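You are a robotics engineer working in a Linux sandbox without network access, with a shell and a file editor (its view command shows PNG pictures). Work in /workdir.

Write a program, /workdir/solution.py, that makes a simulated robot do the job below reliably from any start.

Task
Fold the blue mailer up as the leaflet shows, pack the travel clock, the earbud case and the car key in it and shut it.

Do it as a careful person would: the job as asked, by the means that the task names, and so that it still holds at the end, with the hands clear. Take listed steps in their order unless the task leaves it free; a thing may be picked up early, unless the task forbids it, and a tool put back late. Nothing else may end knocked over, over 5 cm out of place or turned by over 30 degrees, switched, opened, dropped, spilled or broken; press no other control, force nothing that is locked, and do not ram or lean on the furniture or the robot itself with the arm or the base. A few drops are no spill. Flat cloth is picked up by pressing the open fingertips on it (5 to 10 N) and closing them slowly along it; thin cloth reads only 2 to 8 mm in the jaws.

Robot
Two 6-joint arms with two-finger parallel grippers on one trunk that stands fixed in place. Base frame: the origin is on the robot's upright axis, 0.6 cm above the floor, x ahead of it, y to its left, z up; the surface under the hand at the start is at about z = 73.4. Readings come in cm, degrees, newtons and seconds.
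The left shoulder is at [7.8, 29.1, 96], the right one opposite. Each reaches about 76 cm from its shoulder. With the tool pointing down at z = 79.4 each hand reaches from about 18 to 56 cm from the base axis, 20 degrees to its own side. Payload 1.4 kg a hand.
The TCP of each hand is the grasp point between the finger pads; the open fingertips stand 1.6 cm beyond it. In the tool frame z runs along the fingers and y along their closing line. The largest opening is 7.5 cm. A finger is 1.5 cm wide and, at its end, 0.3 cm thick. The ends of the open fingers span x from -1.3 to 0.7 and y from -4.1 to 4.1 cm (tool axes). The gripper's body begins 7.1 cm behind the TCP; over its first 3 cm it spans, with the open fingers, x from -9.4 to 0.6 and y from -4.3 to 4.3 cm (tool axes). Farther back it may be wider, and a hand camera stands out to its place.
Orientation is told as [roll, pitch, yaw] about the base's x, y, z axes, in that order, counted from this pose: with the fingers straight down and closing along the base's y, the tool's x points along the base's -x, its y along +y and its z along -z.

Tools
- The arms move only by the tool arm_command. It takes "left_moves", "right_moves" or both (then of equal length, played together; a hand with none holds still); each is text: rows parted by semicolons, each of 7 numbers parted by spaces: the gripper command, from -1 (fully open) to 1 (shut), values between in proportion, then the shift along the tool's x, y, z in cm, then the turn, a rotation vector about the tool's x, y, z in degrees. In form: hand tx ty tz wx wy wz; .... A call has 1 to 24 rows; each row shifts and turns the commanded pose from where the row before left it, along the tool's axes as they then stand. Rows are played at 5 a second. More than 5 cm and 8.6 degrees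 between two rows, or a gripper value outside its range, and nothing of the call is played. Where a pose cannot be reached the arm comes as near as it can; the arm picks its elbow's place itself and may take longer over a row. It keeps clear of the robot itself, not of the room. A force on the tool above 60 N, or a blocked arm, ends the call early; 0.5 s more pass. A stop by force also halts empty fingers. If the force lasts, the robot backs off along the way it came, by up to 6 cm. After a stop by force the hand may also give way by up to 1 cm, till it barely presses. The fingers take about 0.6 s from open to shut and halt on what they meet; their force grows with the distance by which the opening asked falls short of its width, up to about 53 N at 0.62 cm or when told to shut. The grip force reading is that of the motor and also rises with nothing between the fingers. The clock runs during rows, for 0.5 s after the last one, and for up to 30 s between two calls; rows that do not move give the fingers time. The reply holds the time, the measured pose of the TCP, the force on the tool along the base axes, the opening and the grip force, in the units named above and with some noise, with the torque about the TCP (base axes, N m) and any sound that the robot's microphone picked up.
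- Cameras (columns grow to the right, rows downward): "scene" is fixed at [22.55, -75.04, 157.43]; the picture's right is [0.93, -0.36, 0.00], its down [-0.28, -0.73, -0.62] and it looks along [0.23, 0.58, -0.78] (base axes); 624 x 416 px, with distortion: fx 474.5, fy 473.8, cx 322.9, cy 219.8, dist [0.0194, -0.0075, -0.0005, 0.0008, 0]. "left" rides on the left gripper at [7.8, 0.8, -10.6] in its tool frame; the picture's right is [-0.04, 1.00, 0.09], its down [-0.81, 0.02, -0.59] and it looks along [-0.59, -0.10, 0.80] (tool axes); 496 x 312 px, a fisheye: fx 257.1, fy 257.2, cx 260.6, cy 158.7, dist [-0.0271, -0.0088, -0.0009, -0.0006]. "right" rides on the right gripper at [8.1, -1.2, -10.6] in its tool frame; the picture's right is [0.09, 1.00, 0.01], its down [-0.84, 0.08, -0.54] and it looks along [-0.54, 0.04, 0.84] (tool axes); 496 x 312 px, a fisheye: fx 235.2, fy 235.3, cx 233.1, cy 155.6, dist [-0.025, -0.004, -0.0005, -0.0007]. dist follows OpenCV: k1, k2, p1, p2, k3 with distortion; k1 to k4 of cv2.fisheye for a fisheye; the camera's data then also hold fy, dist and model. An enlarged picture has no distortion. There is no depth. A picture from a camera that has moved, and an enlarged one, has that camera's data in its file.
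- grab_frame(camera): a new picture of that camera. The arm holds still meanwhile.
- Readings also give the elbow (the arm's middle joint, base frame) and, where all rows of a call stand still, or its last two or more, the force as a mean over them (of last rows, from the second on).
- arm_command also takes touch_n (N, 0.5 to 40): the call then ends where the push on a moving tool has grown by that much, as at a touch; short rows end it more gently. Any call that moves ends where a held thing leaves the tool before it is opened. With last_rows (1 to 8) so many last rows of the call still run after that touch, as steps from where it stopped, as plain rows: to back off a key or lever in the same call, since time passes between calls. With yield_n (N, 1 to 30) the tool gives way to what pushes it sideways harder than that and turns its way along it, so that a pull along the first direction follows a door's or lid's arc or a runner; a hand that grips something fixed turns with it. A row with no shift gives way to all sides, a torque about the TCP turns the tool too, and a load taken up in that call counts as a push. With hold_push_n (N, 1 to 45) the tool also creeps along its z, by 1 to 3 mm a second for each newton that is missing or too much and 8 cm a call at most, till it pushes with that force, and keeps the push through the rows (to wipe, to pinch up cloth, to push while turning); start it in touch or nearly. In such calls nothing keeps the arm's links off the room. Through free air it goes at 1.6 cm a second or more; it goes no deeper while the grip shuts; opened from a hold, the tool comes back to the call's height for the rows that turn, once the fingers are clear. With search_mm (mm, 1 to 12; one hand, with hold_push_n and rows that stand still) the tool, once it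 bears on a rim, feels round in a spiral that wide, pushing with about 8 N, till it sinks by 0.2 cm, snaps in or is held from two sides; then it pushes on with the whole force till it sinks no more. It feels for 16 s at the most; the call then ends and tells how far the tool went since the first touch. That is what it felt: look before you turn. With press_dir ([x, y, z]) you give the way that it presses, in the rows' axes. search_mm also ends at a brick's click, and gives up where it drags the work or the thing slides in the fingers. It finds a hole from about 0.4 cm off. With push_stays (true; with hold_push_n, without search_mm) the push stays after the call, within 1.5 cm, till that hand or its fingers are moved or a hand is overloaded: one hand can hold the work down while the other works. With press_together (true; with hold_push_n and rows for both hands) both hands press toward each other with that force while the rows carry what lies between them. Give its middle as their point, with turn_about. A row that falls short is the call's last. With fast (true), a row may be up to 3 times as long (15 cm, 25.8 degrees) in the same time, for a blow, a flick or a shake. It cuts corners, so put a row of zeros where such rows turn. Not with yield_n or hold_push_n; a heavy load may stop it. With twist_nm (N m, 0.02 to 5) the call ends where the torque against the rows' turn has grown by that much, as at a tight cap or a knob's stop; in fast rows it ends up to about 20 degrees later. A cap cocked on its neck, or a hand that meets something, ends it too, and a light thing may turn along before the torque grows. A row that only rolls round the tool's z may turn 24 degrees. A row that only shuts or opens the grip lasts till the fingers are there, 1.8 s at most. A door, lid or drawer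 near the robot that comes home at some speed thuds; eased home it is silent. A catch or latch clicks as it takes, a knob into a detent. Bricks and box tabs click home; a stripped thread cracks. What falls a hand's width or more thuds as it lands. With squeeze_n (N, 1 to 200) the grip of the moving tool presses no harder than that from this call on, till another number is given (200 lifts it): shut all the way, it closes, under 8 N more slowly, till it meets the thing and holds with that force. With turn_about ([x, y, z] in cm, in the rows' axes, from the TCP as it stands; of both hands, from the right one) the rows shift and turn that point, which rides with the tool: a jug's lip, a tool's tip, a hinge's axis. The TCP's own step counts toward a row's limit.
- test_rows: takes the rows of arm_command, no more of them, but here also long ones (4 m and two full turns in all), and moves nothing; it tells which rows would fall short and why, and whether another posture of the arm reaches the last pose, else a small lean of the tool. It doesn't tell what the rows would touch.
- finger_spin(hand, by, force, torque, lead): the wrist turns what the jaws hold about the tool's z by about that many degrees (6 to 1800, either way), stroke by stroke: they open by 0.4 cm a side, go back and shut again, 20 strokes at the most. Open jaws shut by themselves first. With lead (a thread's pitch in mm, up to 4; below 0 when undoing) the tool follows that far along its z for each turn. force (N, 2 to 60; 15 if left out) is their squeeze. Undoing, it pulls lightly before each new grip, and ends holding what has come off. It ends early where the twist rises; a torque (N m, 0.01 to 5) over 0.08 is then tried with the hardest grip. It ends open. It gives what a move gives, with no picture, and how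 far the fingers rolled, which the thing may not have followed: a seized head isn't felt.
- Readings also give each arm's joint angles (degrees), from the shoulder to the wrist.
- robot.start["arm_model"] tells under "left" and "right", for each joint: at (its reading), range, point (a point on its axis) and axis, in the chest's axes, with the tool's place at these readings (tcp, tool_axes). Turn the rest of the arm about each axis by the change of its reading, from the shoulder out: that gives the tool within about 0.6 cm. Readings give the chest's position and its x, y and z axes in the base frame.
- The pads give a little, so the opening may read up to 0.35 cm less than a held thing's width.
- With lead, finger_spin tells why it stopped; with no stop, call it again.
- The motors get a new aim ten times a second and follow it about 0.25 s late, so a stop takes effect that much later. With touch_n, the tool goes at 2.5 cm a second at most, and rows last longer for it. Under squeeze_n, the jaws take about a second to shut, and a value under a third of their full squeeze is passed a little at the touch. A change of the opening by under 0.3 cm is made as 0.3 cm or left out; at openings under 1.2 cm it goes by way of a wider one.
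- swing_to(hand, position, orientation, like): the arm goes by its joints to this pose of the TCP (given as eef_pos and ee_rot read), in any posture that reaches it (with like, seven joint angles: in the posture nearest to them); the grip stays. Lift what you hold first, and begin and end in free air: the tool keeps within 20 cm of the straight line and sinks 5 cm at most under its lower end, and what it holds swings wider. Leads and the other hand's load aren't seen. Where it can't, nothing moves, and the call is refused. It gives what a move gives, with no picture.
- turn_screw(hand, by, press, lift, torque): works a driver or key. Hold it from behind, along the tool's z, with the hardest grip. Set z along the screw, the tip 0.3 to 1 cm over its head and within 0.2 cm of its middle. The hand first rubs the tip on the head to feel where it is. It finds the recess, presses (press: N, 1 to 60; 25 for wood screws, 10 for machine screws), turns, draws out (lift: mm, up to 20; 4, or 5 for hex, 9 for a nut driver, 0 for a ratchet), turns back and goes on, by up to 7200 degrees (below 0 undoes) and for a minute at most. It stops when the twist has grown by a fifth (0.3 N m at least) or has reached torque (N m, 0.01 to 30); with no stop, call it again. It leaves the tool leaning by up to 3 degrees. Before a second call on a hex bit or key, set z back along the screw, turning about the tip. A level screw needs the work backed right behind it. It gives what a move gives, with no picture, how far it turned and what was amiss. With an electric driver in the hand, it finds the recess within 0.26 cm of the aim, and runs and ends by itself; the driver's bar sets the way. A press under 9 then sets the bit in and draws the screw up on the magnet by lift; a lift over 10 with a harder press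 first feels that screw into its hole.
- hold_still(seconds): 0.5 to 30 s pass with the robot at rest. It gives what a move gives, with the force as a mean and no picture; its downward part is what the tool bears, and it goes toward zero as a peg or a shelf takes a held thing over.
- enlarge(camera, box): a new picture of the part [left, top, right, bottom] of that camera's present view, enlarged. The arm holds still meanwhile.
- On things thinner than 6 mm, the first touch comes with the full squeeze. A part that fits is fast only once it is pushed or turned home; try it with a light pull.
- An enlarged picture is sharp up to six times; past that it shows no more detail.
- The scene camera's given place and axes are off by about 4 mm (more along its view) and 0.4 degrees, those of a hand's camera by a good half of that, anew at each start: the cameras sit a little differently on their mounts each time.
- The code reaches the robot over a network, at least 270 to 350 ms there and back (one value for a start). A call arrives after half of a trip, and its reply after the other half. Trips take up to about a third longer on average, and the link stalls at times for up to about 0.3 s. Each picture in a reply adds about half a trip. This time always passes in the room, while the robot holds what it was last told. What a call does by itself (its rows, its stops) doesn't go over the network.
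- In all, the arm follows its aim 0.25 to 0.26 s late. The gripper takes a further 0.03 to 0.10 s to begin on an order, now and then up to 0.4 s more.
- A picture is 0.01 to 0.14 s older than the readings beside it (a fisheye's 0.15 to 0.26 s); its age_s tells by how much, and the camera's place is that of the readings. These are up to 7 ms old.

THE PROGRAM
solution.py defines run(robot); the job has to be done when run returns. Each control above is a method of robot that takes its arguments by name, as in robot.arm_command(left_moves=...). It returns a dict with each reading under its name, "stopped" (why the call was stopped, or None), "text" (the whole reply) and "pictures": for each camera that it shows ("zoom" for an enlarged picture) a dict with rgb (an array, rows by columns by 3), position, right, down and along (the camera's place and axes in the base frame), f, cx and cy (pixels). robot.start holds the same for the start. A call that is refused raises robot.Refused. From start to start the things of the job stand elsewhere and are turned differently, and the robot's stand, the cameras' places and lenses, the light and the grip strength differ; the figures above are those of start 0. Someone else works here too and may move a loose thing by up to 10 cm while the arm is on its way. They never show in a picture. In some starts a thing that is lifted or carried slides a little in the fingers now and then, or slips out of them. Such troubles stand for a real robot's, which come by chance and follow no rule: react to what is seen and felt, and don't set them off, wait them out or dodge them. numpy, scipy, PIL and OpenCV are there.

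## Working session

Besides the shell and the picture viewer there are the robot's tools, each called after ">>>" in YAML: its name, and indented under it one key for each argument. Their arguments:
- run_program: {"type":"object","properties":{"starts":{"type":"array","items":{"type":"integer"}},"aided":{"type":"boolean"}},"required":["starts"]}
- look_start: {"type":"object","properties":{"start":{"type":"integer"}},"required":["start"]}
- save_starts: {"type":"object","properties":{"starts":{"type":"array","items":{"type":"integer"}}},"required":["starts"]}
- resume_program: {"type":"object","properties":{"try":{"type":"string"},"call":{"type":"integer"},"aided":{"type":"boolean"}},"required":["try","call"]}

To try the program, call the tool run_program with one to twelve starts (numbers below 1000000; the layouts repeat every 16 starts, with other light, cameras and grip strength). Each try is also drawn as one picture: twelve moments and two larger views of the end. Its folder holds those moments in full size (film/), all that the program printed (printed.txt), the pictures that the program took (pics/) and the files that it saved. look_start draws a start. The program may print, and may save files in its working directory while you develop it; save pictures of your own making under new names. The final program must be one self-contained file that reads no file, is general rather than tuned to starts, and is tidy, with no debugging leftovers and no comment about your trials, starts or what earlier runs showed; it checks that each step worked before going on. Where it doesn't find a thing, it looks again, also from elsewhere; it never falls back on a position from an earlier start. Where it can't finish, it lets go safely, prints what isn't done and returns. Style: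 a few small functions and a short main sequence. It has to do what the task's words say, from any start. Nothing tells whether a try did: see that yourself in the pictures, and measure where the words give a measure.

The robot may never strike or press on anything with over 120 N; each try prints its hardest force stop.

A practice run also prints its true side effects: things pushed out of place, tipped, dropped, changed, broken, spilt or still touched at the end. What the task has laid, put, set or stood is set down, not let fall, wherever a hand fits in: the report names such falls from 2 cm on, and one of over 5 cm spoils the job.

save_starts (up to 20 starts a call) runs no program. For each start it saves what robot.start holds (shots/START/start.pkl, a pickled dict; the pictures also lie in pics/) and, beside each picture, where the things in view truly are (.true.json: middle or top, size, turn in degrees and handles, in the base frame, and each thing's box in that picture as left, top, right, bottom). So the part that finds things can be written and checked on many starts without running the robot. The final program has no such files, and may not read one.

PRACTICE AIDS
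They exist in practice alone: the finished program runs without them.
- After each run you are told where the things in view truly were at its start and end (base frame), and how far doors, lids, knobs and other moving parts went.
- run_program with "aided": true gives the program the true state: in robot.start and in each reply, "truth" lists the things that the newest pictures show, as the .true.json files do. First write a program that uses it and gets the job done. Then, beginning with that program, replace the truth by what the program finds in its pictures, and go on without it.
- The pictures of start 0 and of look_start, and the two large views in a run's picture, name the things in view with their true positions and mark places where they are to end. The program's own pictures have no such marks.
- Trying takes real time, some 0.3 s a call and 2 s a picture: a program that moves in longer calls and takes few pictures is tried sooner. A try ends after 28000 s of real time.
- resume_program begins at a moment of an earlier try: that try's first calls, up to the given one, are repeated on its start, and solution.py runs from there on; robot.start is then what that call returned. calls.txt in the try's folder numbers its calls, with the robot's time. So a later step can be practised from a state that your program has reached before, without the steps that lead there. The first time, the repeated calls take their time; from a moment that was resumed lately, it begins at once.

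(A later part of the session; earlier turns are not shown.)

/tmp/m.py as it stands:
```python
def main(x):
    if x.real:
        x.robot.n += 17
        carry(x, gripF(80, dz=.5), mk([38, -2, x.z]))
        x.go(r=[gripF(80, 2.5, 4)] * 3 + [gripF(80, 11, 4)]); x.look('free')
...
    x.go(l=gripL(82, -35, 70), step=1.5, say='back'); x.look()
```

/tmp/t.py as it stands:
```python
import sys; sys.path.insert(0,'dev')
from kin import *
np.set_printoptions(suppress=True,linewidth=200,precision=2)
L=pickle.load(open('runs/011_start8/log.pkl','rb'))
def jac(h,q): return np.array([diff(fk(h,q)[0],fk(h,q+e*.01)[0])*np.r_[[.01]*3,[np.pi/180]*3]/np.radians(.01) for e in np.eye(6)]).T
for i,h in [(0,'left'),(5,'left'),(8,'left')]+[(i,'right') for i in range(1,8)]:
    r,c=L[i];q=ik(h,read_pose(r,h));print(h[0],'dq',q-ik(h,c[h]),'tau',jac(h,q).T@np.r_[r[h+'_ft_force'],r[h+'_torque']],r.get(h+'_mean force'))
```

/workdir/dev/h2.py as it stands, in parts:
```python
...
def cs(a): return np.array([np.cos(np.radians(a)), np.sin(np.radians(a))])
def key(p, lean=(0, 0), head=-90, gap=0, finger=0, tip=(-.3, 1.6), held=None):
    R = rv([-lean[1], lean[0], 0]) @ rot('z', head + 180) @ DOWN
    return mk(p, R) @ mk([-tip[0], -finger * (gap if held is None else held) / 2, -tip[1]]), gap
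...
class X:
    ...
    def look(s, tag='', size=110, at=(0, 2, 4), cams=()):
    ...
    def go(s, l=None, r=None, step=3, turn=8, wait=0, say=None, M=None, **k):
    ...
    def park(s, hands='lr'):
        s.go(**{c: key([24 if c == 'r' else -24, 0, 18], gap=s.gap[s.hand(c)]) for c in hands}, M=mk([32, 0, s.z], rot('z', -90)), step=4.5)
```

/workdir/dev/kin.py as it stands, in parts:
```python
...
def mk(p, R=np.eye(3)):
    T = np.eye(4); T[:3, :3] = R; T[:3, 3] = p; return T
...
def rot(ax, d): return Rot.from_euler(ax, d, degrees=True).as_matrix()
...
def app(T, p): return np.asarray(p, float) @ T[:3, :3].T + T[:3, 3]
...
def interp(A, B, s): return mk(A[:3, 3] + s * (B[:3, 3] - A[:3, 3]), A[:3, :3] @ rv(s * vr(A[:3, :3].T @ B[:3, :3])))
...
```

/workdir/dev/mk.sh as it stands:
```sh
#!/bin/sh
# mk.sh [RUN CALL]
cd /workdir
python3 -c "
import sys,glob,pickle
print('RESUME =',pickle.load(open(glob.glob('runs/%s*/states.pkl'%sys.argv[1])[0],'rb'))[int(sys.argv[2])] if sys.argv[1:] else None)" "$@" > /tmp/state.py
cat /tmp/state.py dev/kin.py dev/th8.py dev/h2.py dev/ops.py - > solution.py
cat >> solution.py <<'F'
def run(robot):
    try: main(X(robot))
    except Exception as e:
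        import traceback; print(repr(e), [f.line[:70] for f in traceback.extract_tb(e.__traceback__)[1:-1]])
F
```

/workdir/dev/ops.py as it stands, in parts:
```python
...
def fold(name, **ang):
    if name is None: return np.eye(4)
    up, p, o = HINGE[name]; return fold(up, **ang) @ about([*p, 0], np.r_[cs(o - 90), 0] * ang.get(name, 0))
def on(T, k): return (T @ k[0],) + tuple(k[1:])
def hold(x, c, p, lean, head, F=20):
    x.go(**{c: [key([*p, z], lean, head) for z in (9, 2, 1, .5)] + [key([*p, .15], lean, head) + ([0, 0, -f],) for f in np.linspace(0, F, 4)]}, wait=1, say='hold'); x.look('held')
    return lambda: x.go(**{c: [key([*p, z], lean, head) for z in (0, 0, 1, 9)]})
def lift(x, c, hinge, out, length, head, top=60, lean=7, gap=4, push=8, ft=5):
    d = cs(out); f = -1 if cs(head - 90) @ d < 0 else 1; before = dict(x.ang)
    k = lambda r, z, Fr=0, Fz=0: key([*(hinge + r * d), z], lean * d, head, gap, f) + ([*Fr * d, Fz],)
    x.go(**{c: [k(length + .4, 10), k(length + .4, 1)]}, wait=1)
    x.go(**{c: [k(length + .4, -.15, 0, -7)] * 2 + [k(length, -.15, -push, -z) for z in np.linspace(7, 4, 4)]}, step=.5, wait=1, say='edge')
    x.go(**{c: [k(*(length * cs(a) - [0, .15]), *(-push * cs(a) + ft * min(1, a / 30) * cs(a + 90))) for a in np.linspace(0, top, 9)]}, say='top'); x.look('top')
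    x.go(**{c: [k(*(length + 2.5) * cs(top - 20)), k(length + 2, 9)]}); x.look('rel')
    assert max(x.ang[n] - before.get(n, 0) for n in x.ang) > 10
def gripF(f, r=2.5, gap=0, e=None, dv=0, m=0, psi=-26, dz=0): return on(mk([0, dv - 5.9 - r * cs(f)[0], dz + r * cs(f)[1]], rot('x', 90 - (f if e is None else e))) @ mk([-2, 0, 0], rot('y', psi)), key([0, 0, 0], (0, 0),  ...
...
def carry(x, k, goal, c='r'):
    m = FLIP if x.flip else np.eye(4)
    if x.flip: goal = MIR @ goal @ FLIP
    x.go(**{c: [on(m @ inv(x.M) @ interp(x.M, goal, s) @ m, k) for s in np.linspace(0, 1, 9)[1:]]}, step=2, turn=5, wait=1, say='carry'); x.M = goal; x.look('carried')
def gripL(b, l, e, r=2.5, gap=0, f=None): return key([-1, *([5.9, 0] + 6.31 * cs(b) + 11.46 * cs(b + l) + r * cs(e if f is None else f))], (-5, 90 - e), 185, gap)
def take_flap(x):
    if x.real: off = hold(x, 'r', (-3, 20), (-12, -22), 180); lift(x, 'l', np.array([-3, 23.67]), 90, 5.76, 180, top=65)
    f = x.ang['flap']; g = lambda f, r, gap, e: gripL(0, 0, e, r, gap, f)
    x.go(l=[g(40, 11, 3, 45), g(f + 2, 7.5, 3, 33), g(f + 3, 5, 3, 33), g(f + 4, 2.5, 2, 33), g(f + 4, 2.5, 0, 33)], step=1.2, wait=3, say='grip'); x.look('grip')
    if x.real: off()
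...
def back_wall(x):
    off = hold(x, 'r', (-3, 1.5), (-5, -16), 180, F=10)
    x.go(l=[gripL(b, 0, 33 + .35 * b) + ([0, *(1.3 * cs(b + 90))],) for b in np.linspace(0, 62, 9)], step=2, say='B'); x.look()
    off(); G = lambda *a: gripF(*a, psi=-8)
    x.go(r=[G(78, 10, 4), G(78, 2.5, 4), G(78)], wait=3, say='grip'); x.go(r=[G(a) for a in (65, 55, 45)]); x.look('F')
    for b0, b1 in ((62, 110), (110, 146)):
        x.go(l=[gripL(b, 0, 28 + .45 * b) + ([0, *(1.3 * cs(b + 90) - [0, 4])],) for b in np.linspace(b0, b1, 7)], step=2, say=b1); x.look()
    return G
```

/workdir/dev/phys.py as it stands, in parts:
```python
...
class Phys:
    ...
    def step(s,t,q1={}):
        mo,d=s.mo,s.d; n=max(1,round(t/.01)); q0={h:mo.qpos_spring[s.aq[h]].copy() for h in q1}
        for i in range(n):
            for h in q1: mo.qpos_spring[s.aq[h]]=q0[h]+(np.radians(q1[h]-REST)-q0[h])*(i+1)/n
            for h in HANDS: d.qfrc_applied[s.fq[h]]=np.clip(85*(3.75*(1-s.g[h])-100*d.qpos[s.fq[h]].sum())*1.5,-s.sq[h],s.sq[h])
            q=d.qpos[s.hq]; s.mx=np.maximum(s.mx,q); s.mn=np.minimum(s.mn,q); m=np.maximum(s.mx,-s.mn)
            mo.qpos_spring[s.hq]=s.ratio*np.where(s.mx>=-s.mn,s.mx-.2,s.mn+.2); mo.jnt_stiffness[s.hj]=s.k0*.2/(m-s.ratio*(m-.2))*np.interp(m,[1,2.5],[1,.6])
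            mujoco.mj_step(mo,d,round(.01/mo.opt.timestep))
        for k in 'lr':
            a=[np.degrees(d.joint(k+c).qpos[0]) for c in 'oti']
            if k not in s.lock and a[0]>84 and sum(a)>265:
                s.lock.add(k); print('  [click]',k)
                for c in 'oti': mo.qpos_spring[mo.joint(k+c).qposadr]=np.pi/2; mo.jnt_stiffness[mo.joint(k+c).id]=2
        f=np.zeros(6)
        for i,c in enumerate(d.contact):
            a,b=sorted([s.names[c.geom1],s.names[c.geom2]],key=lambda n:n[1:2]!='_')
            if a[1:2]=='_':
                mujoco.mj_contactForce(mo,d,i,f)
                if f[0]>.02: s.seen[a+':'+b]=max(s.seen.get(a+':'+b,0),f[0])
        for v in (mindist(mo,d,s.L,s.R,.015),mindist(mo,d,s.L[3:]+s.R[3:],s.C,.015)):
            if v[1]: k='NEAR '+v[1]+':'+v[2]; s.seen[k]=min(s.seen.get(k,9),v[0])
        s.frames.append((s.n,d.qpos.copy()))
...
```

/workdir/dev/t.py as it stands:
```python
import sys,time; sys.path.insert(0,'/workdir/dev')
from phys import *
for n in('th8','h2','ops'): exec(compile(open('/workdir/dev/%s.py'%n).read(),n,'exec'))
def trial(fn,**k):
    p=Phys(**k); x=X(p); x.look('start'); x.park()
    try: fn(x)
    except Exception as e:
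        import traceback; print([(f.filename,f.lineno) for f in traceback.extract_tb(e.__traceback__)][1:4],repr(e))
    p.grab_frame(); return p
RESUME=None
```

```bash
cd /workdir/dev && python3 - <<'E'
s=open('phys.py').read()
s=s.replace("*1.5,-s.sq","*.6-(25 if s.g[h]>.999 else 0),-s.sq")
open('phys.py','w').write(s)
s=open('ops.py').read()
s=s.replace("    off(); G = lambda","    x.go(l=[gripL(b, 0, 33 + .35 * b) for b in (50, 40, 30, 22)]); off(); x.look('rest'); G = lambda")
s=s.replace("x.go(l=[g(40, 11, 3, 45), g(f + 2, 7.5","x.go(l=[g(60, 16, 3, 60), g(40, 11, 3, 45), g(f + 2, 7.5")
open('ops.py','w').write(s)
E
./mk.sh 032 35 < /tmp/m.py; python3 - <<'E' | cut -c1-130 | tail -n 26
from t import *
exec(open('/tmp/m.py').read())
p=trial(main,xy=(38,-2),yaw=0,ang=dict(ri=61,F=77,flap=27))
E
```

```text
LOOK start [38. -2.] 73.5 -0.0 tilt 0 F=77 flap=27 ri=61 #2
   grip l tip [-0.78 25.67  1.48] lag [ 0.2 -0.1  0.2 -0.8 -1.4 -0.3] F  T [0.0, 0.02, -0.02] gap -0.02 24.0
    [f36] l_fing+0:flap=24.8 l_fing-0:flap=26.6
LOOK grip [38.67 -2.  ] 73.73 0.4 tilt 1 flap=33 rbe=1 ro=2 rw=1 #6
   carry l tip [-2.22 30.54  2.07] lag [ 0.2 -0.   0.  -0.4 -0.9 -0.1] F  T [0.0, 0.02, -0.02] gap -0.03 23.8
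    [f47] l_fing+0:flap=25.9 l_fing-0:flap=29.2
LOOK carried [38.61  3.19] 73.69 2.4 tilt 1 flap=38 lid=2 ro=1 rw=-0 #8
   hold r tip [-2.7   1.32  0.27] lag [ 0.8  1.4  1.4  4.  -0.8 -0.7] F  T [0.02, -0.01, 0.01] gap -0.15 17.3
    [f68] l_fing+0:flap=68.4 l_fing-0:flap=107.9 l_fing+1:flap=25.9 l_fing-1:flap=113.7 r_fing-0:base=11.0
LOOK held [39.18  3.36] 73.51 3.4 tilt 0 flap=37 rbe=-0 #10
   B l tip [-1.37 16.21 17.16] lag [-0.4  0.8 -0.8  3.2 -1.  -2.7] F  T [0.0, 0.02, -0.02] gap 0.21 35.5
    [f87] l_fing+0:flap=50.6 l_fing-0:flap=74.0 r_fing-0:base=51.1 l_fing+1:flap=7.7 l_fing-1:flap=4.3 r_fing+0:B=9.8
LOOK  [39.75 -0.1 ] 73.6 3.9 tilt 1 B=46 flap=5 lid=5 #12
    [f101] l_fing+0:flap=40.6 l_fing-0:flap=45.7 r_fing+0:B=22.0 r_fing-0:base=14.5 r_fing-0:B=4.2
LOOK rest [40.07 -1.7 ] 74.75 3.1 tilt 5 B=20 flap=25 lid=-1 #15
   grip r tip [-2.15 -6.03  2.53] lag [-0.2  0.4  0.1  0.9  0.6 -0.4] F  T [0.02, -0.01, 0.01] gap 0.3 40.0
    [f120] l_fing+0:flap=41.5 l_fing-0:flap=39.4 r_fing+0:F=8.8 r_fing+1:F=7.8 r_fing+2:F=7.4 r_fing-0:F=11.8 r_fing-1:F=20.8 r_fi
LOOK F [40.32 -2.46] 75.19 3.7 tilt 5 B=13 F=46 lid=-2 ro=-0 #18
   110 l tip [-1.41  0.09 19.82] lag [-0.5 -0.2  1.2 -1.3 -0.4 -2.7] F  T [0.0, 0.02, -0.02] gap 0.02 34.9
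    [f141] l_fing+0:flap=46.9 l_fing-0:flap=38.4 r_fing+0:F=12.5 r_fing+1:F=9.4 r_fing+2:F=6.8 r_fing-0:F=11.9 r_fing-1:F=9.5 r_fi
LOOK  [40.88 -3.73] 73.63 5.4 tilt 1 B=107 F=48 flap=-29 lid=-1 #20
   margin left -35.6 (11, [49.0, 88.0, -14.0, 105.0, 96.0, 60.0]) 12
[('<string>', 6), ('ops', 56), ('h2', 68)] Exception('unreachable')
```

```bash
cd /workdir/dev && sed -i 's/-(25 if s.g\[h\]>.999 else 0)//' phys.py && sed -i 's/(-5, -16), 180, F=10)/(-5, -16), 180, F=16)/' ops.py && ./mk.sh 032 35 < /tmp/m.py; sed -n '52p' ../runs/032_start8/calls.txt
```

```text
52 93.3 s enlarge
```

>>> resume_program:
  try: "032_start8"
  call: 52
  aided: true

```text
start 8: the program ran to its end; ended at 103 s after 5 calls; force stops 0; side effects: none; picture: runs/033_start8/film.png
truly, at the start (base frame, cm): blue mailer middle [40.1, 9.6, 73.5], turned -112.0 degrees; travel clock middle [52.6, 41.3, 74.2], turned -87.0 degrees; blue mailer inside top [40.5, 9.4, 73.7], turned -112.0 degrees; earbud case middle [25.8, 42.6, 74.5], turned -94.0 degrees; car key middle [44.0, -30.2, 74.2], turned -148.0 degrees; blue mailer left front ear middle [36.5, 24.2, 73.5], turned to -0.0 degrees (shut 90.0, open 0.0); blue mailer left wall top middle [46.4, 24.8, 73.5], turned to 0.0 degrees (shut 90.0, open 0.0); blue mailer left inner wall middle [47.7, 28.0, 73.5], turned to 0.0 degrees (shut 90.0, open 0.0); blue mailer left outer wall middle [45.1, 21.6, 73.5], turned to -0.0 degrees (shut 90.0, open 0.0); blue mailer front wall middle [31.8, 13.0, 73.5], turned to 0.0 degrees (shut 90.0, open 0.0); blue mailer left back ear middle [53.0, 17.4, 73.5], turned to 0.0 degrees (shut 90.0, open 0.0); blue mailer right inner wall middle [32.6, -8.9, 73.5], turned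 to 0.0 degrees (shut 90.0, open 0.0); blue mailer right front ear middle [27.3, 1.7, 73.5], turned to -0.0 degrees (shut 90.0, open 0.0); blue mailer back wall middle [48.5, 6.1, 73.5], turned to -0.0 degrees (shut 90.0, open 0.0); blue mailer right wall top middle [33.9, -5.7, 73.5], turned to 0.0 degrees (shut 90.0, open 0.0); blue mailer right outer wall middle [35.2, -2.5, 73.5], turned to -0.0 degrees (shut 90.0, open 0.0)
truly, at the end (base frame, cm): blue mailer middle [39.3, 2.6, 73.5], turned -179.0 degrees; travel clock middle [52.6, 41.3, 74.2], turned -87.0 degrees; blue mailer inside top [39.3, 2.2, 73.7], turned -179.0 degrees; earbud case middle [25.8, 42.6, 74.5], turned -94.0 degrees; car key middle [44.0, -30.2, 74.2], turned -148.0 degrees; blue mailer lid middle [39.6, -15.3, 73.5], turned to 0.0 degrees (shut 90.0, open 0.0); blue mailer tuck flap middle [39.7, -23.8, 73.5], turned to 0.0 degrees (shut 90.0, open 0.0); blue mailer right lid wing middle [28.6, -15.6, 73.5], turned to 0.5 degrees (shut 90.0, open 0.0); blue mailer back wall middle [39.5, -6.4, 73.5], turned to -0.0 degrees (shut 90.0, open 0.0); blue mailer right back ear middle [27.3, -6.5, 73.5], turned to 0.6 degrees (shut 90.0, open 0.0); blue mailer left lid wing middle [50.6, -15.2, 73.5], turned to 0.5 degrees (shut 90.0, open 0.0); blue mailer left back ear middle [51.6, -6.1, 73.5], turned to 0.5 degrees (shut 90.0, open 0.0); blue mailer right outer wall middle [26.3, 2.4, 73.5], turned to 0.2 degrees (shut 90.0, open 0.0); blue mailer right wall top middle [22.8, 2.4, 73.5], turned to -0.0 degrees (shut 90.0, open 0.0); blue mailer left outer wall middle [52.3, 2.8, 73.6], turned to 0.7 degrees (shut 90.0, open 0.0); blue mailer front wall middle [39.2, 9.2, 76.6], turned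 to 77.0 degrees (shut 90.0, open 0.0)
truly, parts that move: blue mailer left front ear turns from 90 (shut) to 0 (open) degrees: -0 at the start, -18.2 to -0 on the way, -4.9 at the end; blue mailer left wall top turns from 90 (shut) to 0 (open) degrees: 0 at the start, 0 to 0 on the way, 0 at the end; blue mailer left inner wall turns from 90 (shut) to 0 (open) degrees: 0 at the start, 0 to 0 on the way, 0 at the end; blue mailer left outer wall turns from 90 (shut) to 0 (open) degrees: -0 at the start, -0 to 0.9 on the way, 0.7 at the end; blue mailer front wall turns from 90 (shut) to 0 (open) degrees: 0 at the start, 0 to 145.9 on the way, 77 at the end; blue mailer left back ear turns from 90 (shut) to 0 (open) degrees: 0 at the start, 0 to 0.5 on the way, 0.5 at the end; blue mailer right inner wall turns from 90 (shut) to 0 (open) degrees: 0 at the start, 0 to 0 on the way, 0 at the end; blue mailer right front ear turns from 90 (shut) to 0 (open) degrees: -0 at the start, -18.2 to -0 on the way, -6.5 at the end
   carry r tip [-5.35  3.69  3.38] lag [ 0.9  0.3  0.4 -0.7 -2.1  1.4] F [-0.1, 2.5, 2.4] T [0.02, -0.27, 0.06] gap 0.22 50.5
LOOK carried [39.32  2.62] 73.6 -179.1 tilt 0 F=80 #54
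LOOK free [39.31  2.61] 73.5 -179.2 tilt 0 F=77 #56
   !! None ['left hand out of reach, approached as far as the arm can: row 12 (row 12: the arm would meet the other arm; short by 2.2 cm and 0.0 degrees)']
Exception('short') ["take_flap(x); carry(x, gripL(0, 2, 40), mk([37, 3, x.z]), 'l'); back_w", "if x.real: off = hold(x, 'r', (-3, 20), (-12, -22), 180); lift(x, 'l',", 'x.go(**{c: [key([*p, z], lean, head) for z in (9, 2, 1, .5)] + [key([*']
```

```bash
cd /workdir/dev && sed -i "s/    if x.real: off = hold(x, 'r', (-3, 20), (-12, -22), 180);/    x.go(l=key([-3, 36, 12], (0, 15), 180, 4))\n    if x.real: off = hold(x, 'r', (-3, 20), (-12, -26), 180);/" ops.py && python3 - <<'E'
s=open('/tmp/m.py').read().split('\n')
open('/tmp/m.py','w').write('\n'.join(s[:1]+s[5:]))
E
./mk.sh 033 56 < /tmp/m.py; cat /tmp/m.py
```

```text
def main(x):
    take_flap(x); carry(x, gripL(0, 2, 40), mk([37, 3, x.z]), 'l'); back_wall(x)
    for l in (-20, -45, -70): x.go(l=gripL(140, l, 110 + l * .6), step=1.5, say=l); x.look()
    x.go(l=gripL(82, -35, 70), step=1.5, say='back'); x.look()
```

>>> resume_program:
  try: "033_start8"
  call: 56
  aided: true

```text
start 8: the program ran to its end; ended at 157 s after 27 calls; force stops 0; side effects: lp box front is still touched; lp box flap is still touched; picture: runs/034_start8/film.png
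truly, at the start (base frame, cm): blue mailer middle [40.1, 9.6, 73.5], turned -112.0 degrees; travel clock middle [52.6, 41.3, 74.2], turned -87.0 degrees; blue mailer inside top [40.5, 9.4, 73.7], turned -112.0 degrees; earbud case middle [25.8, 42.6, 74.5], turned -94.0 degrees; car key middle [44.0, -30.2, 74.2], turned -148.0 degrees; blue mailer left front ear middle [36.5, 24.2, 73.5], turned to -0.0 degrees (shut 90.0, open 0.0); blue mailer left wall top middle [46.4, 24.8, 73.5], turned to 0.0 degrees (shut 90.0, open 0.0); blue mailer left inner wall middle [47.7, 28.0, 73.5], turned to 0.0 degrees (shut 90.0, open 0.0); blue mailer left outer wall middle [45.1, 21.6, 73.5], turned to -0.0 degrees (shut 90.0, open 0.0); blue mailer front wall middle [31.8, 13.0, 73.5], turned to 0.0 degrees (shut 90.0, open 0.0); blue mailer left back ear middle [53.0, 17.4, 73.5], turned to 0.0 degrees (shut 90.0, open 0.0); blue mailer right inner wall middle [32.6, -8.9, 73.5], turned to 0.0 degrees (shut 90.0, open 0.0); blue mailer right front ear middle [27.3, 1.7, 73.5], turned to -0.0 degrees (shut 90.0, open 0.0); blue mailer back wall middle [48.5, 6.1, 73.5], turned to -0.0 degrees (shut 90.0, open 0.0); blue mailer right wall top middle [33.9, -5.7, 73.5], turned to 0.0 degrees (shut 90.0, open 0.0); blue mailer right outer wall middle [35.2, -2.5, 73.5], turned to -0.0 degrees (shut 90.0, open 0.0)
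truly, at the end (base frame, cm): blue mailer middle [38.2, -1.9, 73.5], turned 176.0 degrees; travel clock middle [52.6, 41.3, 74.2], turned -87.0 degrees; blue mailer inside top [38.2, -2.3, 73.7], turned 176.0 degrees; earbud case middle [25.8, 42.6, 74.5], turned -94.0 degrees; car key middle [43.8, -30.8, 74.2], turned -145.0 degrees; blue mailer tuck flap middle [38.1, -2.4, 92.1], turned to -46.7 degrees (shut 90.0, open 0.0); blue mailer front wall middle [38.7, 6.2, 75.8], turned to 45.3 degrees (shut 90.0, open 0.0); blue mailer right front ear middle [26.6, 7.1, 75.5], turned to -4.4 degrees (shut 90.0, open 0.0); blue mailer lid middle [38.0, -4.9, 84.6], turned to 36.5 degrees (shut 90.0, open 0.0); blue mailer right lid wing middle [26.9, -4.1, 84.6], turned to 0.5 degrees (shut 90.0, open 0.0); blue mailer right outer wall middle [25.2, -1.0, 73.5], turned to 0.3 degrees (shut 90.0, open 0.0); blue mailer left front ear middle [50.8, 5.5, 75.6], turned to -4.8 degrees (shut 90.0, open 0.0); blue mailer back wall middle [37.8, -7.9, 76.7], turned to 87.0 degrees (shut 90.0, open 0.0); blue mailer left lid wing middle [49.0, -5.6, 84.7], turned to 0.5 degrees (shut 90.0, open 0.0); blue mailer right wall top middle [21.7, -0.8, 73.5], turned to -0.0 degrees (shut 90.0, open 0.0); blue mailer right back ear middle [25.7, -7.1, 76.5], turned to 0.6 degrees (shut 90.0, open 0.0)
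truly, parts that move: blue mailer left front ear turns from 90 (shut) to 0 (open) degrees: -0 at the start, -4.9 to -0 on the way, -4.8 at the end; blue mailer left wall top turns from 90 (shut) to 0 (open) degrees: 0 at the start, 0 to 0 on the way, 0 at the end; blue mailer left inner wall turns from 90 (shut) to 0 (open) degrees: 0 at the start, 0 to 0 on the way, 0 at the end; blue mailer left outer wall turns from 90 (shut) to 0 (open) degrees: -0 at the start, -0 to 0.8 on the way, 0.8 at the end; blue mailer front wall turns from 90 (shut) to 0 (open) degrees: 0 at the start, 0 to 79.5 on the way, 45.3 at the end; blue mailer left back ear turns from 90 (shut) to 0 (open) degrees: 0 at the start, 0 to 0.7 on the way, 0.7 at the end; blue mailer right inner wall turns from 90 (shut) to 0 (open) degrees: 0 at the start, 0 to 0 on the way, -0 at the end; blue mailer right front ear turns from 90 (shut) to 0 (open) degrees: -0 at the start, -6.5 to -0 on the way, -4.4 at the end
   hold r tip [-3.14 18.82 -0.72] lag [  2.8  -5.2   4.3 -14.9  -4.2   1.3] F [0.4, -1.0, 23.8] T [-0.08, 0.05, 0.0] gap 0.0 36.4
LOOK held [39.3   2.62] 73.5 -179.1 tilt 0  #59
   edge l tip [-2.56 26.83  0.08] lag [-0.  -2.1 -0.1 -6.2 -0.6  1.4] F [0.6, -6.5, 5.9] T [-0.27, -0.03, 0.04] gap 4.03 3.7
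   top l tip [-2.55 23.92  5.2 ] lag [-0.3 -2.5 -0.1 -6.4 -0.   1.8] F [0.7, -8.4, 6.9] T [-0.26, -0.04, 0.07] gap 4.06 3.4
LOOK top [39.3   2.62] 73.5 -179.1 tilt 0 flap=62 #63
LOOK rel [39.3   2.62] 73.5 -179.1 tilt 0 flap=29 #65
   grip l tip [-0.88 25.85  1.54] lag [ 0.1 -0.1  0.2  0.3 -0.8  0.7] F [-1.8, -0.8, 2.9] T [0.05, -0.26, 0.33] gap 0.22 51.4
LOOK grip [39.3   2.62] 73.5 -179.1 tilt 0 flap=32 #68
   carry l tip [-3.77 30.77  2.27] lag [ 0.   0.4  0.2  0.6 -0.9 -0.3] F [0.5, 0.5, -0.7] T [0.08, -0.11, 0.04] gap 0.22 51.2
LOOK carried [37.68 -2.5 ] 73.6 178.3 tilt 0 flap=38 lid=1 #71
   hold r tip [-3.13  0.95 -0.17] lag [ 1.1 -2.5  1.9 -7.5 -0.8  1. ] F [1.4, -0.4, 20.8] T [-0.02, 0.14, 0.01] gap 0.0 36.7
LOOK held [37.66 -2.52] 73.5 178.6 tilt 0  #73
   B l tip [-1.08 15.97 17.84] lag [-0.1 -0.7 -0.1 -1.6 -1.5  2. ] F [2.0, -5.8, 4.6] T [-0.12, 0.19, 0.61] gap 0.22 51.1
LOOK  [37.68 -2.62] 73.5 178.0 tilt 0 B=48 flap=-13 lid=20 #75
LOOK rest [38.13 -2.49] 73.7 176.7 tilt 1 B=16 flap=17 lid=8 #78
   grip r tip [-1.95 -6.38  2.9 ] lag [ 0.   0.   0.5 -1.6 -0.1  0.6] F [-0.7, 0.5, 0.6] T [-0.08, 0.01, -0.07] gap 0.22 50.8
LOOK F [38.16 -2.32] 73.6 176.8 tilt 1 B=17 F=45 lid=7 #81
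   110 l tip [-0.93  0.2  18.85] lag [-0.1 -0.   0.1  0.2 -0.6  2.9] F [-0.5, -2.3, 4.1] T [-0.11, 0.05, 0.52] gap 0.22 50.5
LOOK  [38.2  -1.87] 73.5 176.1 tilt 0 B=87 flap=-47 lid=36 rfe=-4 #83
   margin right -12.2 (11, [48.0, 75.0, 10.0, 97.0, 98.0, 56.0]) 12
Exception('unreachable') ["take_flap(x); carry(x, gripL(0, 2, 40), mk([37, 3, x.z]), 'l'); back_w", 'x.go(l=[gripL(b, 0, 28 + .45 * b) + ([0, *(1.3 * cs(b + 90) - [0, 4])]', 'R = {h: s.rows(h, p if isinstance(p, list) else [p], step, turn, s.M i']
```

```bash
cd /workdir/dev && cat >> ops.py <<'E'
def back_wall(x, held=False):
    if not held: hold(x, 'r', (-3, 1.5), (-5, -16), 180, F=16)
    for b0, b1 in ((0, 40), (40, 95)):
        x.go(l=[gripL(b, 0, 33 + .45 * b) + ([0, *(1.3 * cs(b + 90) + 6 * cs(b))],) for b in np.linspace(b0, b1, 9)], step=2, say='B'); x.look()
    x.go(l=[on(mk([0, 0, .5]), gripL(b, 0, 33 + .45 * b)) for b in (85, 70, 60, 48)])
    x.go(r=[key([-3, 1.5, z], (-5, -16), 180) for z in (0, 0, 1, 9)]); x.look('rest'); G = lambda *a: gripF(*a, psi=-8)
    x.go(r=[G(78, 10, 4), G(78, 2.5, 4), G(78)], wait=3, say='grip'); x.go(r=[G(a) for a in (65, 55)]); x.look('F')
    for b0, b1, dv in ((50, 110, 7), (110, 135, 3), (135, 148, 0)):
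        S = np.linspace(0, 1, 20); sh = lambda s, z: mk([0, s * dv, z]); B = b0 + S * (b1 - b0)
        x.go(l=[on(sh(s, 1.2), gripL(b, 0, 33 + .5 * b)) + ([0, *(1.3 * cs(b + 90))],) for s, b in zip(S, B)], r=[on(sh(s, .2), G(np.interp(b, [110, 140], [55, 42]))) for s, b in zip(S, B)], step=4, say=b1); x.look()
    x.go(l=[on(mk([0, 0, .8]), gripL(b, 0, 33 + .5 * b)) for b in np.linspace(140, 80, 7)]); x.look('back')
    x.go(r=[G(a) for a in (55, 65, 78)], l=[gripL(80, 0, 73, 2.5, 6)] * 3 + [gripL(80, 0, 73, 9, 6)]); x.look('free')
    return G
E
./mk.sh 034 73 <<'E'
def main(x): back_wall(x, True)
E
```

```text
(no output)
```

>>> resume_program:
  try: "034_start8"
  call: 73
  aided: true

```text
start 8: the program ran to its end; ended at 165 s after 14 calls; force stops 0; side effects: lp box front is still touched; lp box flap is still touched; picture: runs/035_start8/film.png
truly, at the start (base frame, cm): blue mailer middle [40.1, 9.6, 73.5], turned -112.0 degrees; travel clock middle [52.6, 41.3, 74.2], turned -87.0 degrees; blue mailer inside top [40.5, 9.4, 73.7], turned -112.0 degrees; earbud case middle [25.8, 42.6, 74.5], turned -94.0 degrees; car key middle [44.0, -30.2, 74.2], turned -148.0 degrees; blue mailer left front ear middle [36.5, 24.2, 73.5], turned to -0.0 degrees (shut 90.0, open 0.0); blue mailer left wall top middle [46.4, 24.8, 73.5], turned to 0.0 degrees (shut 90.0, open 0.0); blue mailer left inner wall middle [47.7, 28.0, 73.5], turned to 0.0 degrees (shut 90.0, open 0.0); blue mailer left outer wall middle [45.1, 21.6, 73.5], turned to -0.0 degrees (shut 90.0, open 0.0); blue mailer front wall middle [31.8, 13.0, 73.5], turned to 0.0 degrees (shut 90.0, open 0.0); blue mailer left back ear middle [53.0, 17.4, 73.5], turned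 to 0.0 degrees (shut 90.0, open 0.0); blue mailer right inner wall middle [32.6, -8.9, 73.5], turned to 0.0 degrees (shut 90.0, open 0.0); blue mailer right front ear middle [27.3, 1.7, 73.5], turned to -0.0 degrees (shut 90.0, open 0.0); blue mailer back wall middle [48.5, 6.1, 73.5], turned to -0.0 degrees (shut 90.0, open 0.0); blue mailer right wall top middle [33.9, -5.7, 73.5], turned to 0.0 degrees (shut 90.0, open 0.0); blue mailer right outer wall middle [35.2, -2.5, 73.5], turned to -0.0 degrees (shut 90.0, open 0.0)
truly, at the end (base frame, cm): blue mailer middle [36.1, -10.0, 73.6], turned 172.0 degrees; travel clock middle [52.6, 41.3, 74.2], turned -87.0 degrees; blue mailer inside top [36.1, -10.4, 73.7], turned 172.0 degrees; earbud case middle [25.8, 42.6, 74.5], turned -94.0 degrees; car key middle [43.8, -30.8, 74.2], turned -145.0 degrees; blue mailer tuck flap middle [36.9, -3.7, 89.6], turned to -33.8 degrees (shut 90.0, open 0.0); blue mailer front wall middle [37.2, -2.0, 75.8], turned to 45.1 degrees (shut 90.0, open 0.0); blue mailer lid middle [36.4, -8.0, 82.6], turned to 4.4 degrees (shut 90.0, open 0.0); blue mailer right front ear middle [25.3, -0.2, 75.5], turned to -4.3 degrees (shut 90.0, open 0.0); blue mailer right lid wing middle [25.4, -6.4, 82.6], turned to 0.5 degrees (shut 90.0, open 0.0); blue mailer back wall middle [35.6, -13.9, 76.0], turned to 129.0 degrees (shut 90.0, open 0.0); blue mailer right outer wall middle [23.2, -8.2, 73.5], turned to 0.3 degrees (shut 90.0, open 0.0); blue mailer left front ear middle [49.2, -3.6, 75.6], turned to -4.9 degrees (shut 90.0, open 0.0); blue mailer left lid wing middle [47.3, -9.5, 82.7], turned to 0.5 degrees (shut 90.0, open 0.0); blue mailer right back ear middle [23.6, -12.3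, 75.8], turned to 0.1 degrees (shut 90.0, open 0.0); blue mailer right wall top middle [19.8, -7.7, 73.5], turned to -0.0 degrees (shut 90.0, open 0.0)
truly, parts that move: blue mailer left front ear turns from 90 (shut) to 0 (open) degrees: -0 at the start, -4.9 to -0 on the way, -4.9 at the end; blue mailer left wall top turns from 90 (shut) to 0 (open) degrees: 0 at the start, 0 to 0 on the way, 0 at the end; blue mailer left inner wall turns from 90 (shut) to 0 (open) degrees: 0 at the start, 0 to 0 on the way, 0 at the end; blue mailer left outer wall turns from 90 (shut) to 0 (open) degrees: -0 at the start, -0 to 0.9 on the way, 0.9 at the end; blue mailer front wall turns from 90 (shut) to 0 (open) degrees: 0 at the start, 0 to 79.5 on the way, 45.1 at the end; blue mailer left back ear turns from 90 (shut) to 0 (open) degrees: 0 at the start, 0 to 0.7 on the way, 0.7 at the end; blue mailer right inner wall turns from 90 (shut) to 0 (open) degrees: 0 at the start, 0 to 0 on the way, -0 at the end; blue mailer right front ear turns from 90 (shut) to 0 (open) degrees: -0 at the start, -6.5 to -0 on the way, -4.3 at the end
   B l tip [-1.1  21.8  13.28] lag [-0.  -0.5 -0.3 -1.7 -1.5  1.9] F [-2.9, -1.5, -1.9] T [-0.1, -0.57, -0.02] gap 0.22 50.7
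LOOK  [37.62 -2.72] 73.5 178.0 tilt 0 B=32 flap=12 lid=9 #75
   B l tip [-1.06  4.86 20.68] lag [-0.2 -1.1 -0.2 -2.8 -0.2  2.6] F [-1.1, -3.1, -3.1] T [-0.2, 0.06, 0.38] gap 0.22 51.1
LOOK  [37.58 -2.91] 73.5 176.9 tilt 0 B=92 flap=-23 lid=6 #77
LOOK rest [37.8  -2.79] 73.7 175.0 tilt 1 B=47 flap=5 lid=2 #80
   grip r tip [-1.77 -6.3   2.59] lag [ 0.2 -0.1  0.2 -1.4 -0.2  0.4] F [0.2, 0.7, 1.0] T [-0.08, -0.01, -0.05] gap 0.22 51.0
LOOK F [37.78 -2.4 ] 73.8 175.4 tilt 2 B=44 F=57 flap=7 #83
   110 l tip [-1.3   6.97 20.4 ] lag [-0.5 -0.6  0.1 -1.7  0.8  2.7] F [-3.0, -2.0, -0.2] T [-0.13, -0.03, 0.42] gap 0.22 51.2
   110 r tip [-2.   -1.16  2.02] lag [ 0.1  0.8 -0.2  0.8 -0.8 -0.5] F [-0.5, 2.0, -0.2] T [0.13, 0.12, -0.34] gap 0.22 51.0
LOOK  [36.94 -8.07] 73.6 173.8 tilt 1 B=102 flap=-19 lid=4 #85
   135 l tip [-1.24 -4.26 16.32] lag [-0.4 -0.4  0.3 -0.8  1.3  2.8] F [-1.1, -2.6, 1.7] T [-0.15, 0.16, 0.48] gap 0.22 51.1
   135 r tip [-2.12 -5.29  1.68] lag [-0.   0.6 -0.3  0.7 -0.8 -0.4] F [0.2, 0.8, -0.6] T [0.2, 0.03, -0.54] gap 0.22 51.0
LOOK  [ 36.11 -10.02] 73.6 171.9 tilt 0 B=129 F=45 flap=-34 rfe=-4 #87
   margin right -10.3 (19, [46.0, 64.0, 30.0, 98.0, 106.0, 59.0]) 20
Exception('unreachable') ['def main(x): back_wall(x, True)', 'x.go(l=[on(sh(s, 1.2), gripL(b, 0, 33 + .5 * b)) + ([0, *(1.3 * cs(b +', 'R = {h: s.rows(h, p if isinstance(p, list) else [p], step, turn, s.M i']
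```

```bash
cd /workdir/dev && cat >> ops.py <<'E'
def ang(x, n): return x.ang.get(n if not x.flip or n in ('F', 'B', 'lid', 'flap') else 'lr'[n[0] == 'l'] + n[1:], 0)
def ear(x, back, top=145):
    n, w, m = ('rbe', 'B', 1) if back else ('rfe', 'F', -1)
    def k(a, off=0, up=0):
        p = app(fold(n, **{w: ang(x, w), n: a}), [13.9, m * 7.6, -.55 - off]); I = lambda *v: np.interp(a, [0, 90, 140], v)
        return key(p + [.4 * up, 0, up], (I(27, 25, 25), I(8, 0, 0)) if back else (I(5, 12, 28), I(-28, -18, 0)), I(-90, -125, -170) if back else -170)
    x.go(r=[k(0, 1.5, 14), k(0, 1.5)], wait=1); x.look('at')
    x.go(r=[k(a) for a in np.linspace(0, 90, 8)], say='90'); x.look()
    x.go(r=[k(a) for a in np.linspace(90, top, 6)], wait=1, say='top'); x.look()
    x.go(r=[k(a) for a in np.linspace(top, 90, 4)] + [k(75), k(75, 0, 10)]); x.look(n)
def gripI(o, e, r=2.5, gap=0, f=None): return on(mk([0, -1.5, 0]) @ mk(np.insert([9.83, 0] + 6.99 * cs(o) + r * cs(e if f is None else f), 1, 0), rot('y', 90 - e)), key([0, 0, 0], (0, -12), -90, gap))
def raise_side(x):
    f = ang(x, 'ri'); g = lambda f, r, gap, e: gripI(0, e, r, gap, f)
    x.go(r=[g(60, 16, 3, 60), g(40, 11, 3, 45), g(f + 2, 8, 3, 33), g(f + 3, 5, 3, 33), g(f + 4, 2.5, 2, 33), g(f + 4, 2.5, 0, 33)], step=1.5, wait=3, say='grip'); x.look('grip')
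    x.go(r=[gripI(2, e) for e in np.linspace(33, 110, 9)], say='i'); x.look()
    x.go(r=[gripI(o, 110) for o in np.linspace(0, 90, 9)], say='o'); x.look()
    x.go(r=[gripI(o, 110) for o in (70, 55)] + [gripI(55, 110, 2.5, 4)] * 2 + [gripI(55, 110, 9, 4)]); x.look('free')
def roll(x):
    o0, i0 = ang(x, 'ro'), ang(x, 'ri') + ang(x, 'rt')
    def k(o, t, i, off=0, gap=None):
        p = app(fold('ri', ro=o, rt=t, ri=i), [21.1, -.5, -.25 - off]); return key(p, (0, -25), -90, min(6, 10.1 - p[0]) if gap is None else gap, 1)
    x.go(r=[on(mk([0, 0, 6]), k(o0, 0, i0, 2, 6)), k(o0, 0, i0, 2, 6)]); x.look('at')
    x.go(r=[k(o0 + (90 - o0) * s, 0, i0 + (90 - i0) * s, 0, 6) for s in np.linspace(0, 1, 7)], say='180'); x.look()
    x.go(r=[k(90, 45 * s, 90) for s in np.linspace(0, 1, 5)], say='225'); x.look()
    x.go(r=[k(90, 45 + 30 * s, 90 + 13 * s) for s in np.linspace(0, 1, 7)], wait=2, say='268'); x.look()
    x.go(r=key([9.48, -.5, 2.2], (0, -25), -90, 0), wait=3, say='shut'); x.look()
E
cat > /tmp/m.py <<'E'
def main(x):
    if x.real:
        G = lambda *a: gripF(*a, psi=-8); B = np.linspace(135, 150, 6)
        x.go(l=[on(mk([0, 1, 1.2]), gripL(b, 0, 85)) for b in B], r=[on(mk([0, 1, .2]), G(42))], say=150); x.look()
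        x.go(l=[on(mk([0, 0, .8]), gripL(b, 0, 45 + .3 * b)) for b in np.linspace(140, 80, 7)]); x.look('back')
        x.go(r=[G(a) for a in (55, 65, 78)], l=[gripL(80, 0, 73, 2.5, 6)] * 3 + [gripL(80, 0, 73, 9, 6)]); x.look('free')
        x.go(l=key([-8, 28, 25], (0, 0), 180)); x.go(l=key([-30, 0, 18]), M=mk([32, 0, x.z], rot('z', -90)))
        carry(x, on(mk([0, 0, .4]), G(80)), mk([39, 0, x.z], rot('z', -90)))
        x.go(r=[G(80, 2.5, 4)] * 3 + [G(80, 10, 4)]); x.park(); x.look('placed')
    x.go(r=key([24, 0, 12], (7, 0), -90)); hold(x, 'l', (-3, 0), (-22, -15), -135)
    if x.real: lift(x, 'r', np.array([16.82, 0]), 0, 6.14, -90, top=65, push=9, ft=3)
    ear(x, 1); ear(x, 0); raise_side(x); roll(x)
E
./mk.sh 035 87 < /tmp/m.py; python3 - <<'E' | cut -c1-150 | grep -v ' tip '
from t import *
exec(open('/tmp/m.py').read())
p=trial(main,xy=(39,0),yaw=-90,ang=dict(ri=30,F=78,B=78,flap=5))
E
```

```text
LOOK start [39. -0.] 73.5 -90.0 tilt 0 B=73 F=78 flap=5 ri=30 #2
    [f30] l_fing+0:base=28.9
LOOK held [39.03 -0.03] 73.51 -90.0 tilt 0 B=75 #6
    [f42] l_fing+0:base=28.9
LOOK at [39.03  0.02] 73.51 -89.9 tilt 0  #8
    [f51] l_fing+0:base=31.8 r_fing+0:rbe=3.3 r_plate:rw=10.3
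LOOK  [39.23  0.18] 73.51 -88.8 tilt 0 B=80 rbe=77 #10
    [f63] l_fing+0:base=29.4 r_fing+0:rbe=4.2 r_plate:rw=1.1 r_j5:rw=4.6
LOOK  [39.29  0.2 ] 73.51 -88.4 tilt 0 B=77 lid=2 rbe=125 rw=2 #12
    [f78] l_fing+0:base=29.1 r_fing+0:rbe=5.2
LOOK rbe [39.31  0.2 ] 73.51 -88.3 tilt 0 B=75 lid=-0 rbe=71 rw=-0 #14
    [f93] l_fing+0:base=36.8
LOOK at [39.32  0.21] 73.5 -88.3 tilt 0  #16
    [f102] l_fing+0:base=28.3 r_fing+0:rfe=2.2
LOOK  [39.37  0.23] 73.51 -88.0 tilt 0 F=87 rfe=83 #18
    [f110] l_fing+0:base=27.8 r_fing+0:rfe=1.9 r_fing-0:rfe=1.5
LOOK  [39.39  0.25] 73.51 -87.8 tilt 0 F=76 rfe=141 #20
    [f122] l_fing+0:base=35.0 r_fing-0:rfe=1.0
LOOK rfe [39.39  0.25] 73.51 -87.8 tilt 0 F=78 rfe=78 #22
    [f151] l_fing+0:base=29.2 r_fing+0:ri=7.0 r_fing+1:ri=2.8 r_fing-0:ri=4.3 r_fing-1:ri=3.7
LOOK grip [39.49  0.35] 73.51 -88.0 tilt 0 ri=33 #25
    [f169] l_fing+0:base=27.2 r_fing+0:ri=4.6 r_fing+1:ri=4.5 r_fing-0:ri=9.9 r_fing-1:ri=4.2
LOOK  [39.53  0.37] 73.51 -87.8 tilt 0 ri=101 rt=8 #27
    [f179] l_fing+0:base=28.9 r_fing+0:ri=3.6 r_fing+1:ri=4.5 r_fing-0:ri=7.8 r_fing-1:ri=2.1 NEAR l_j5:r_j5=0.0
LOOK  [39.65  0.34] 73.51 -87.1 tilt 0 B=72 F=76 rbe=86 rfe=87 ri=33 ro=81 rt=-2 #29
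    [f187] l_fing+0:base=26.7 r_fing+0:ri=8.9 r_fing+1:ri=1.1 r_fing-0:ri=2.8 r_fing-1:ri=4.3 NEAR l_j5:r_j5=0.0
LOOK free [39.65  0.34] 73.51 -87.1 tilt 0 B=75 F=78 rbe=71 rfe=78 ri=55 ro=42 rt=-0 #31
    [f194] l_fing+0:base=26.4
LOOK at [39.64  0.35] 73.51 -87.1 tilt 0  #33
    [f202] l_fing+0:base=26.9 r_fing+0:ri=1.8 NEAR l_plate:r_fing+2=1.2
LOOK  [39.64  0.36] 73.51 -87.1 tilt 0 B=72 F=77 rbe=89 rfe=89 ri=87 ro=88 rt=7 #35
    [f208] l_fing+0:base=26.3 r_fing+0:ri=6.5 NEAR l_plate:r_fing+2=0.5 NEAR l_j5:r_j5=0.5
LOOK  [39.64  0.36] 73.5 -87.0 tilt 0 B=73 rbe=92 rfe=93 ri=115 ro=91 rt=15 #37
    [f218] l_fing+0:base=36.5 r_fing+0:ri=52.2 NEAR l_j5:r_j5=0.4 r_fing-0:ro=52.8 r_fing-0:rt=3.4
LOOK  [39.67  0.36] 73.5 -86.9 tilt 0 B=75 F=79 rbe=89 rfe=89 ri=121 ro=90 rt=29 #39
    [f223] l_fing+0:base=32.3 r_fing+0:ri=53.9 r_fing-0:ro=54.5
LOOK  [39.69  0.36] 73.5 -86.8 tilt 0 B=76 rt=35 #41
```

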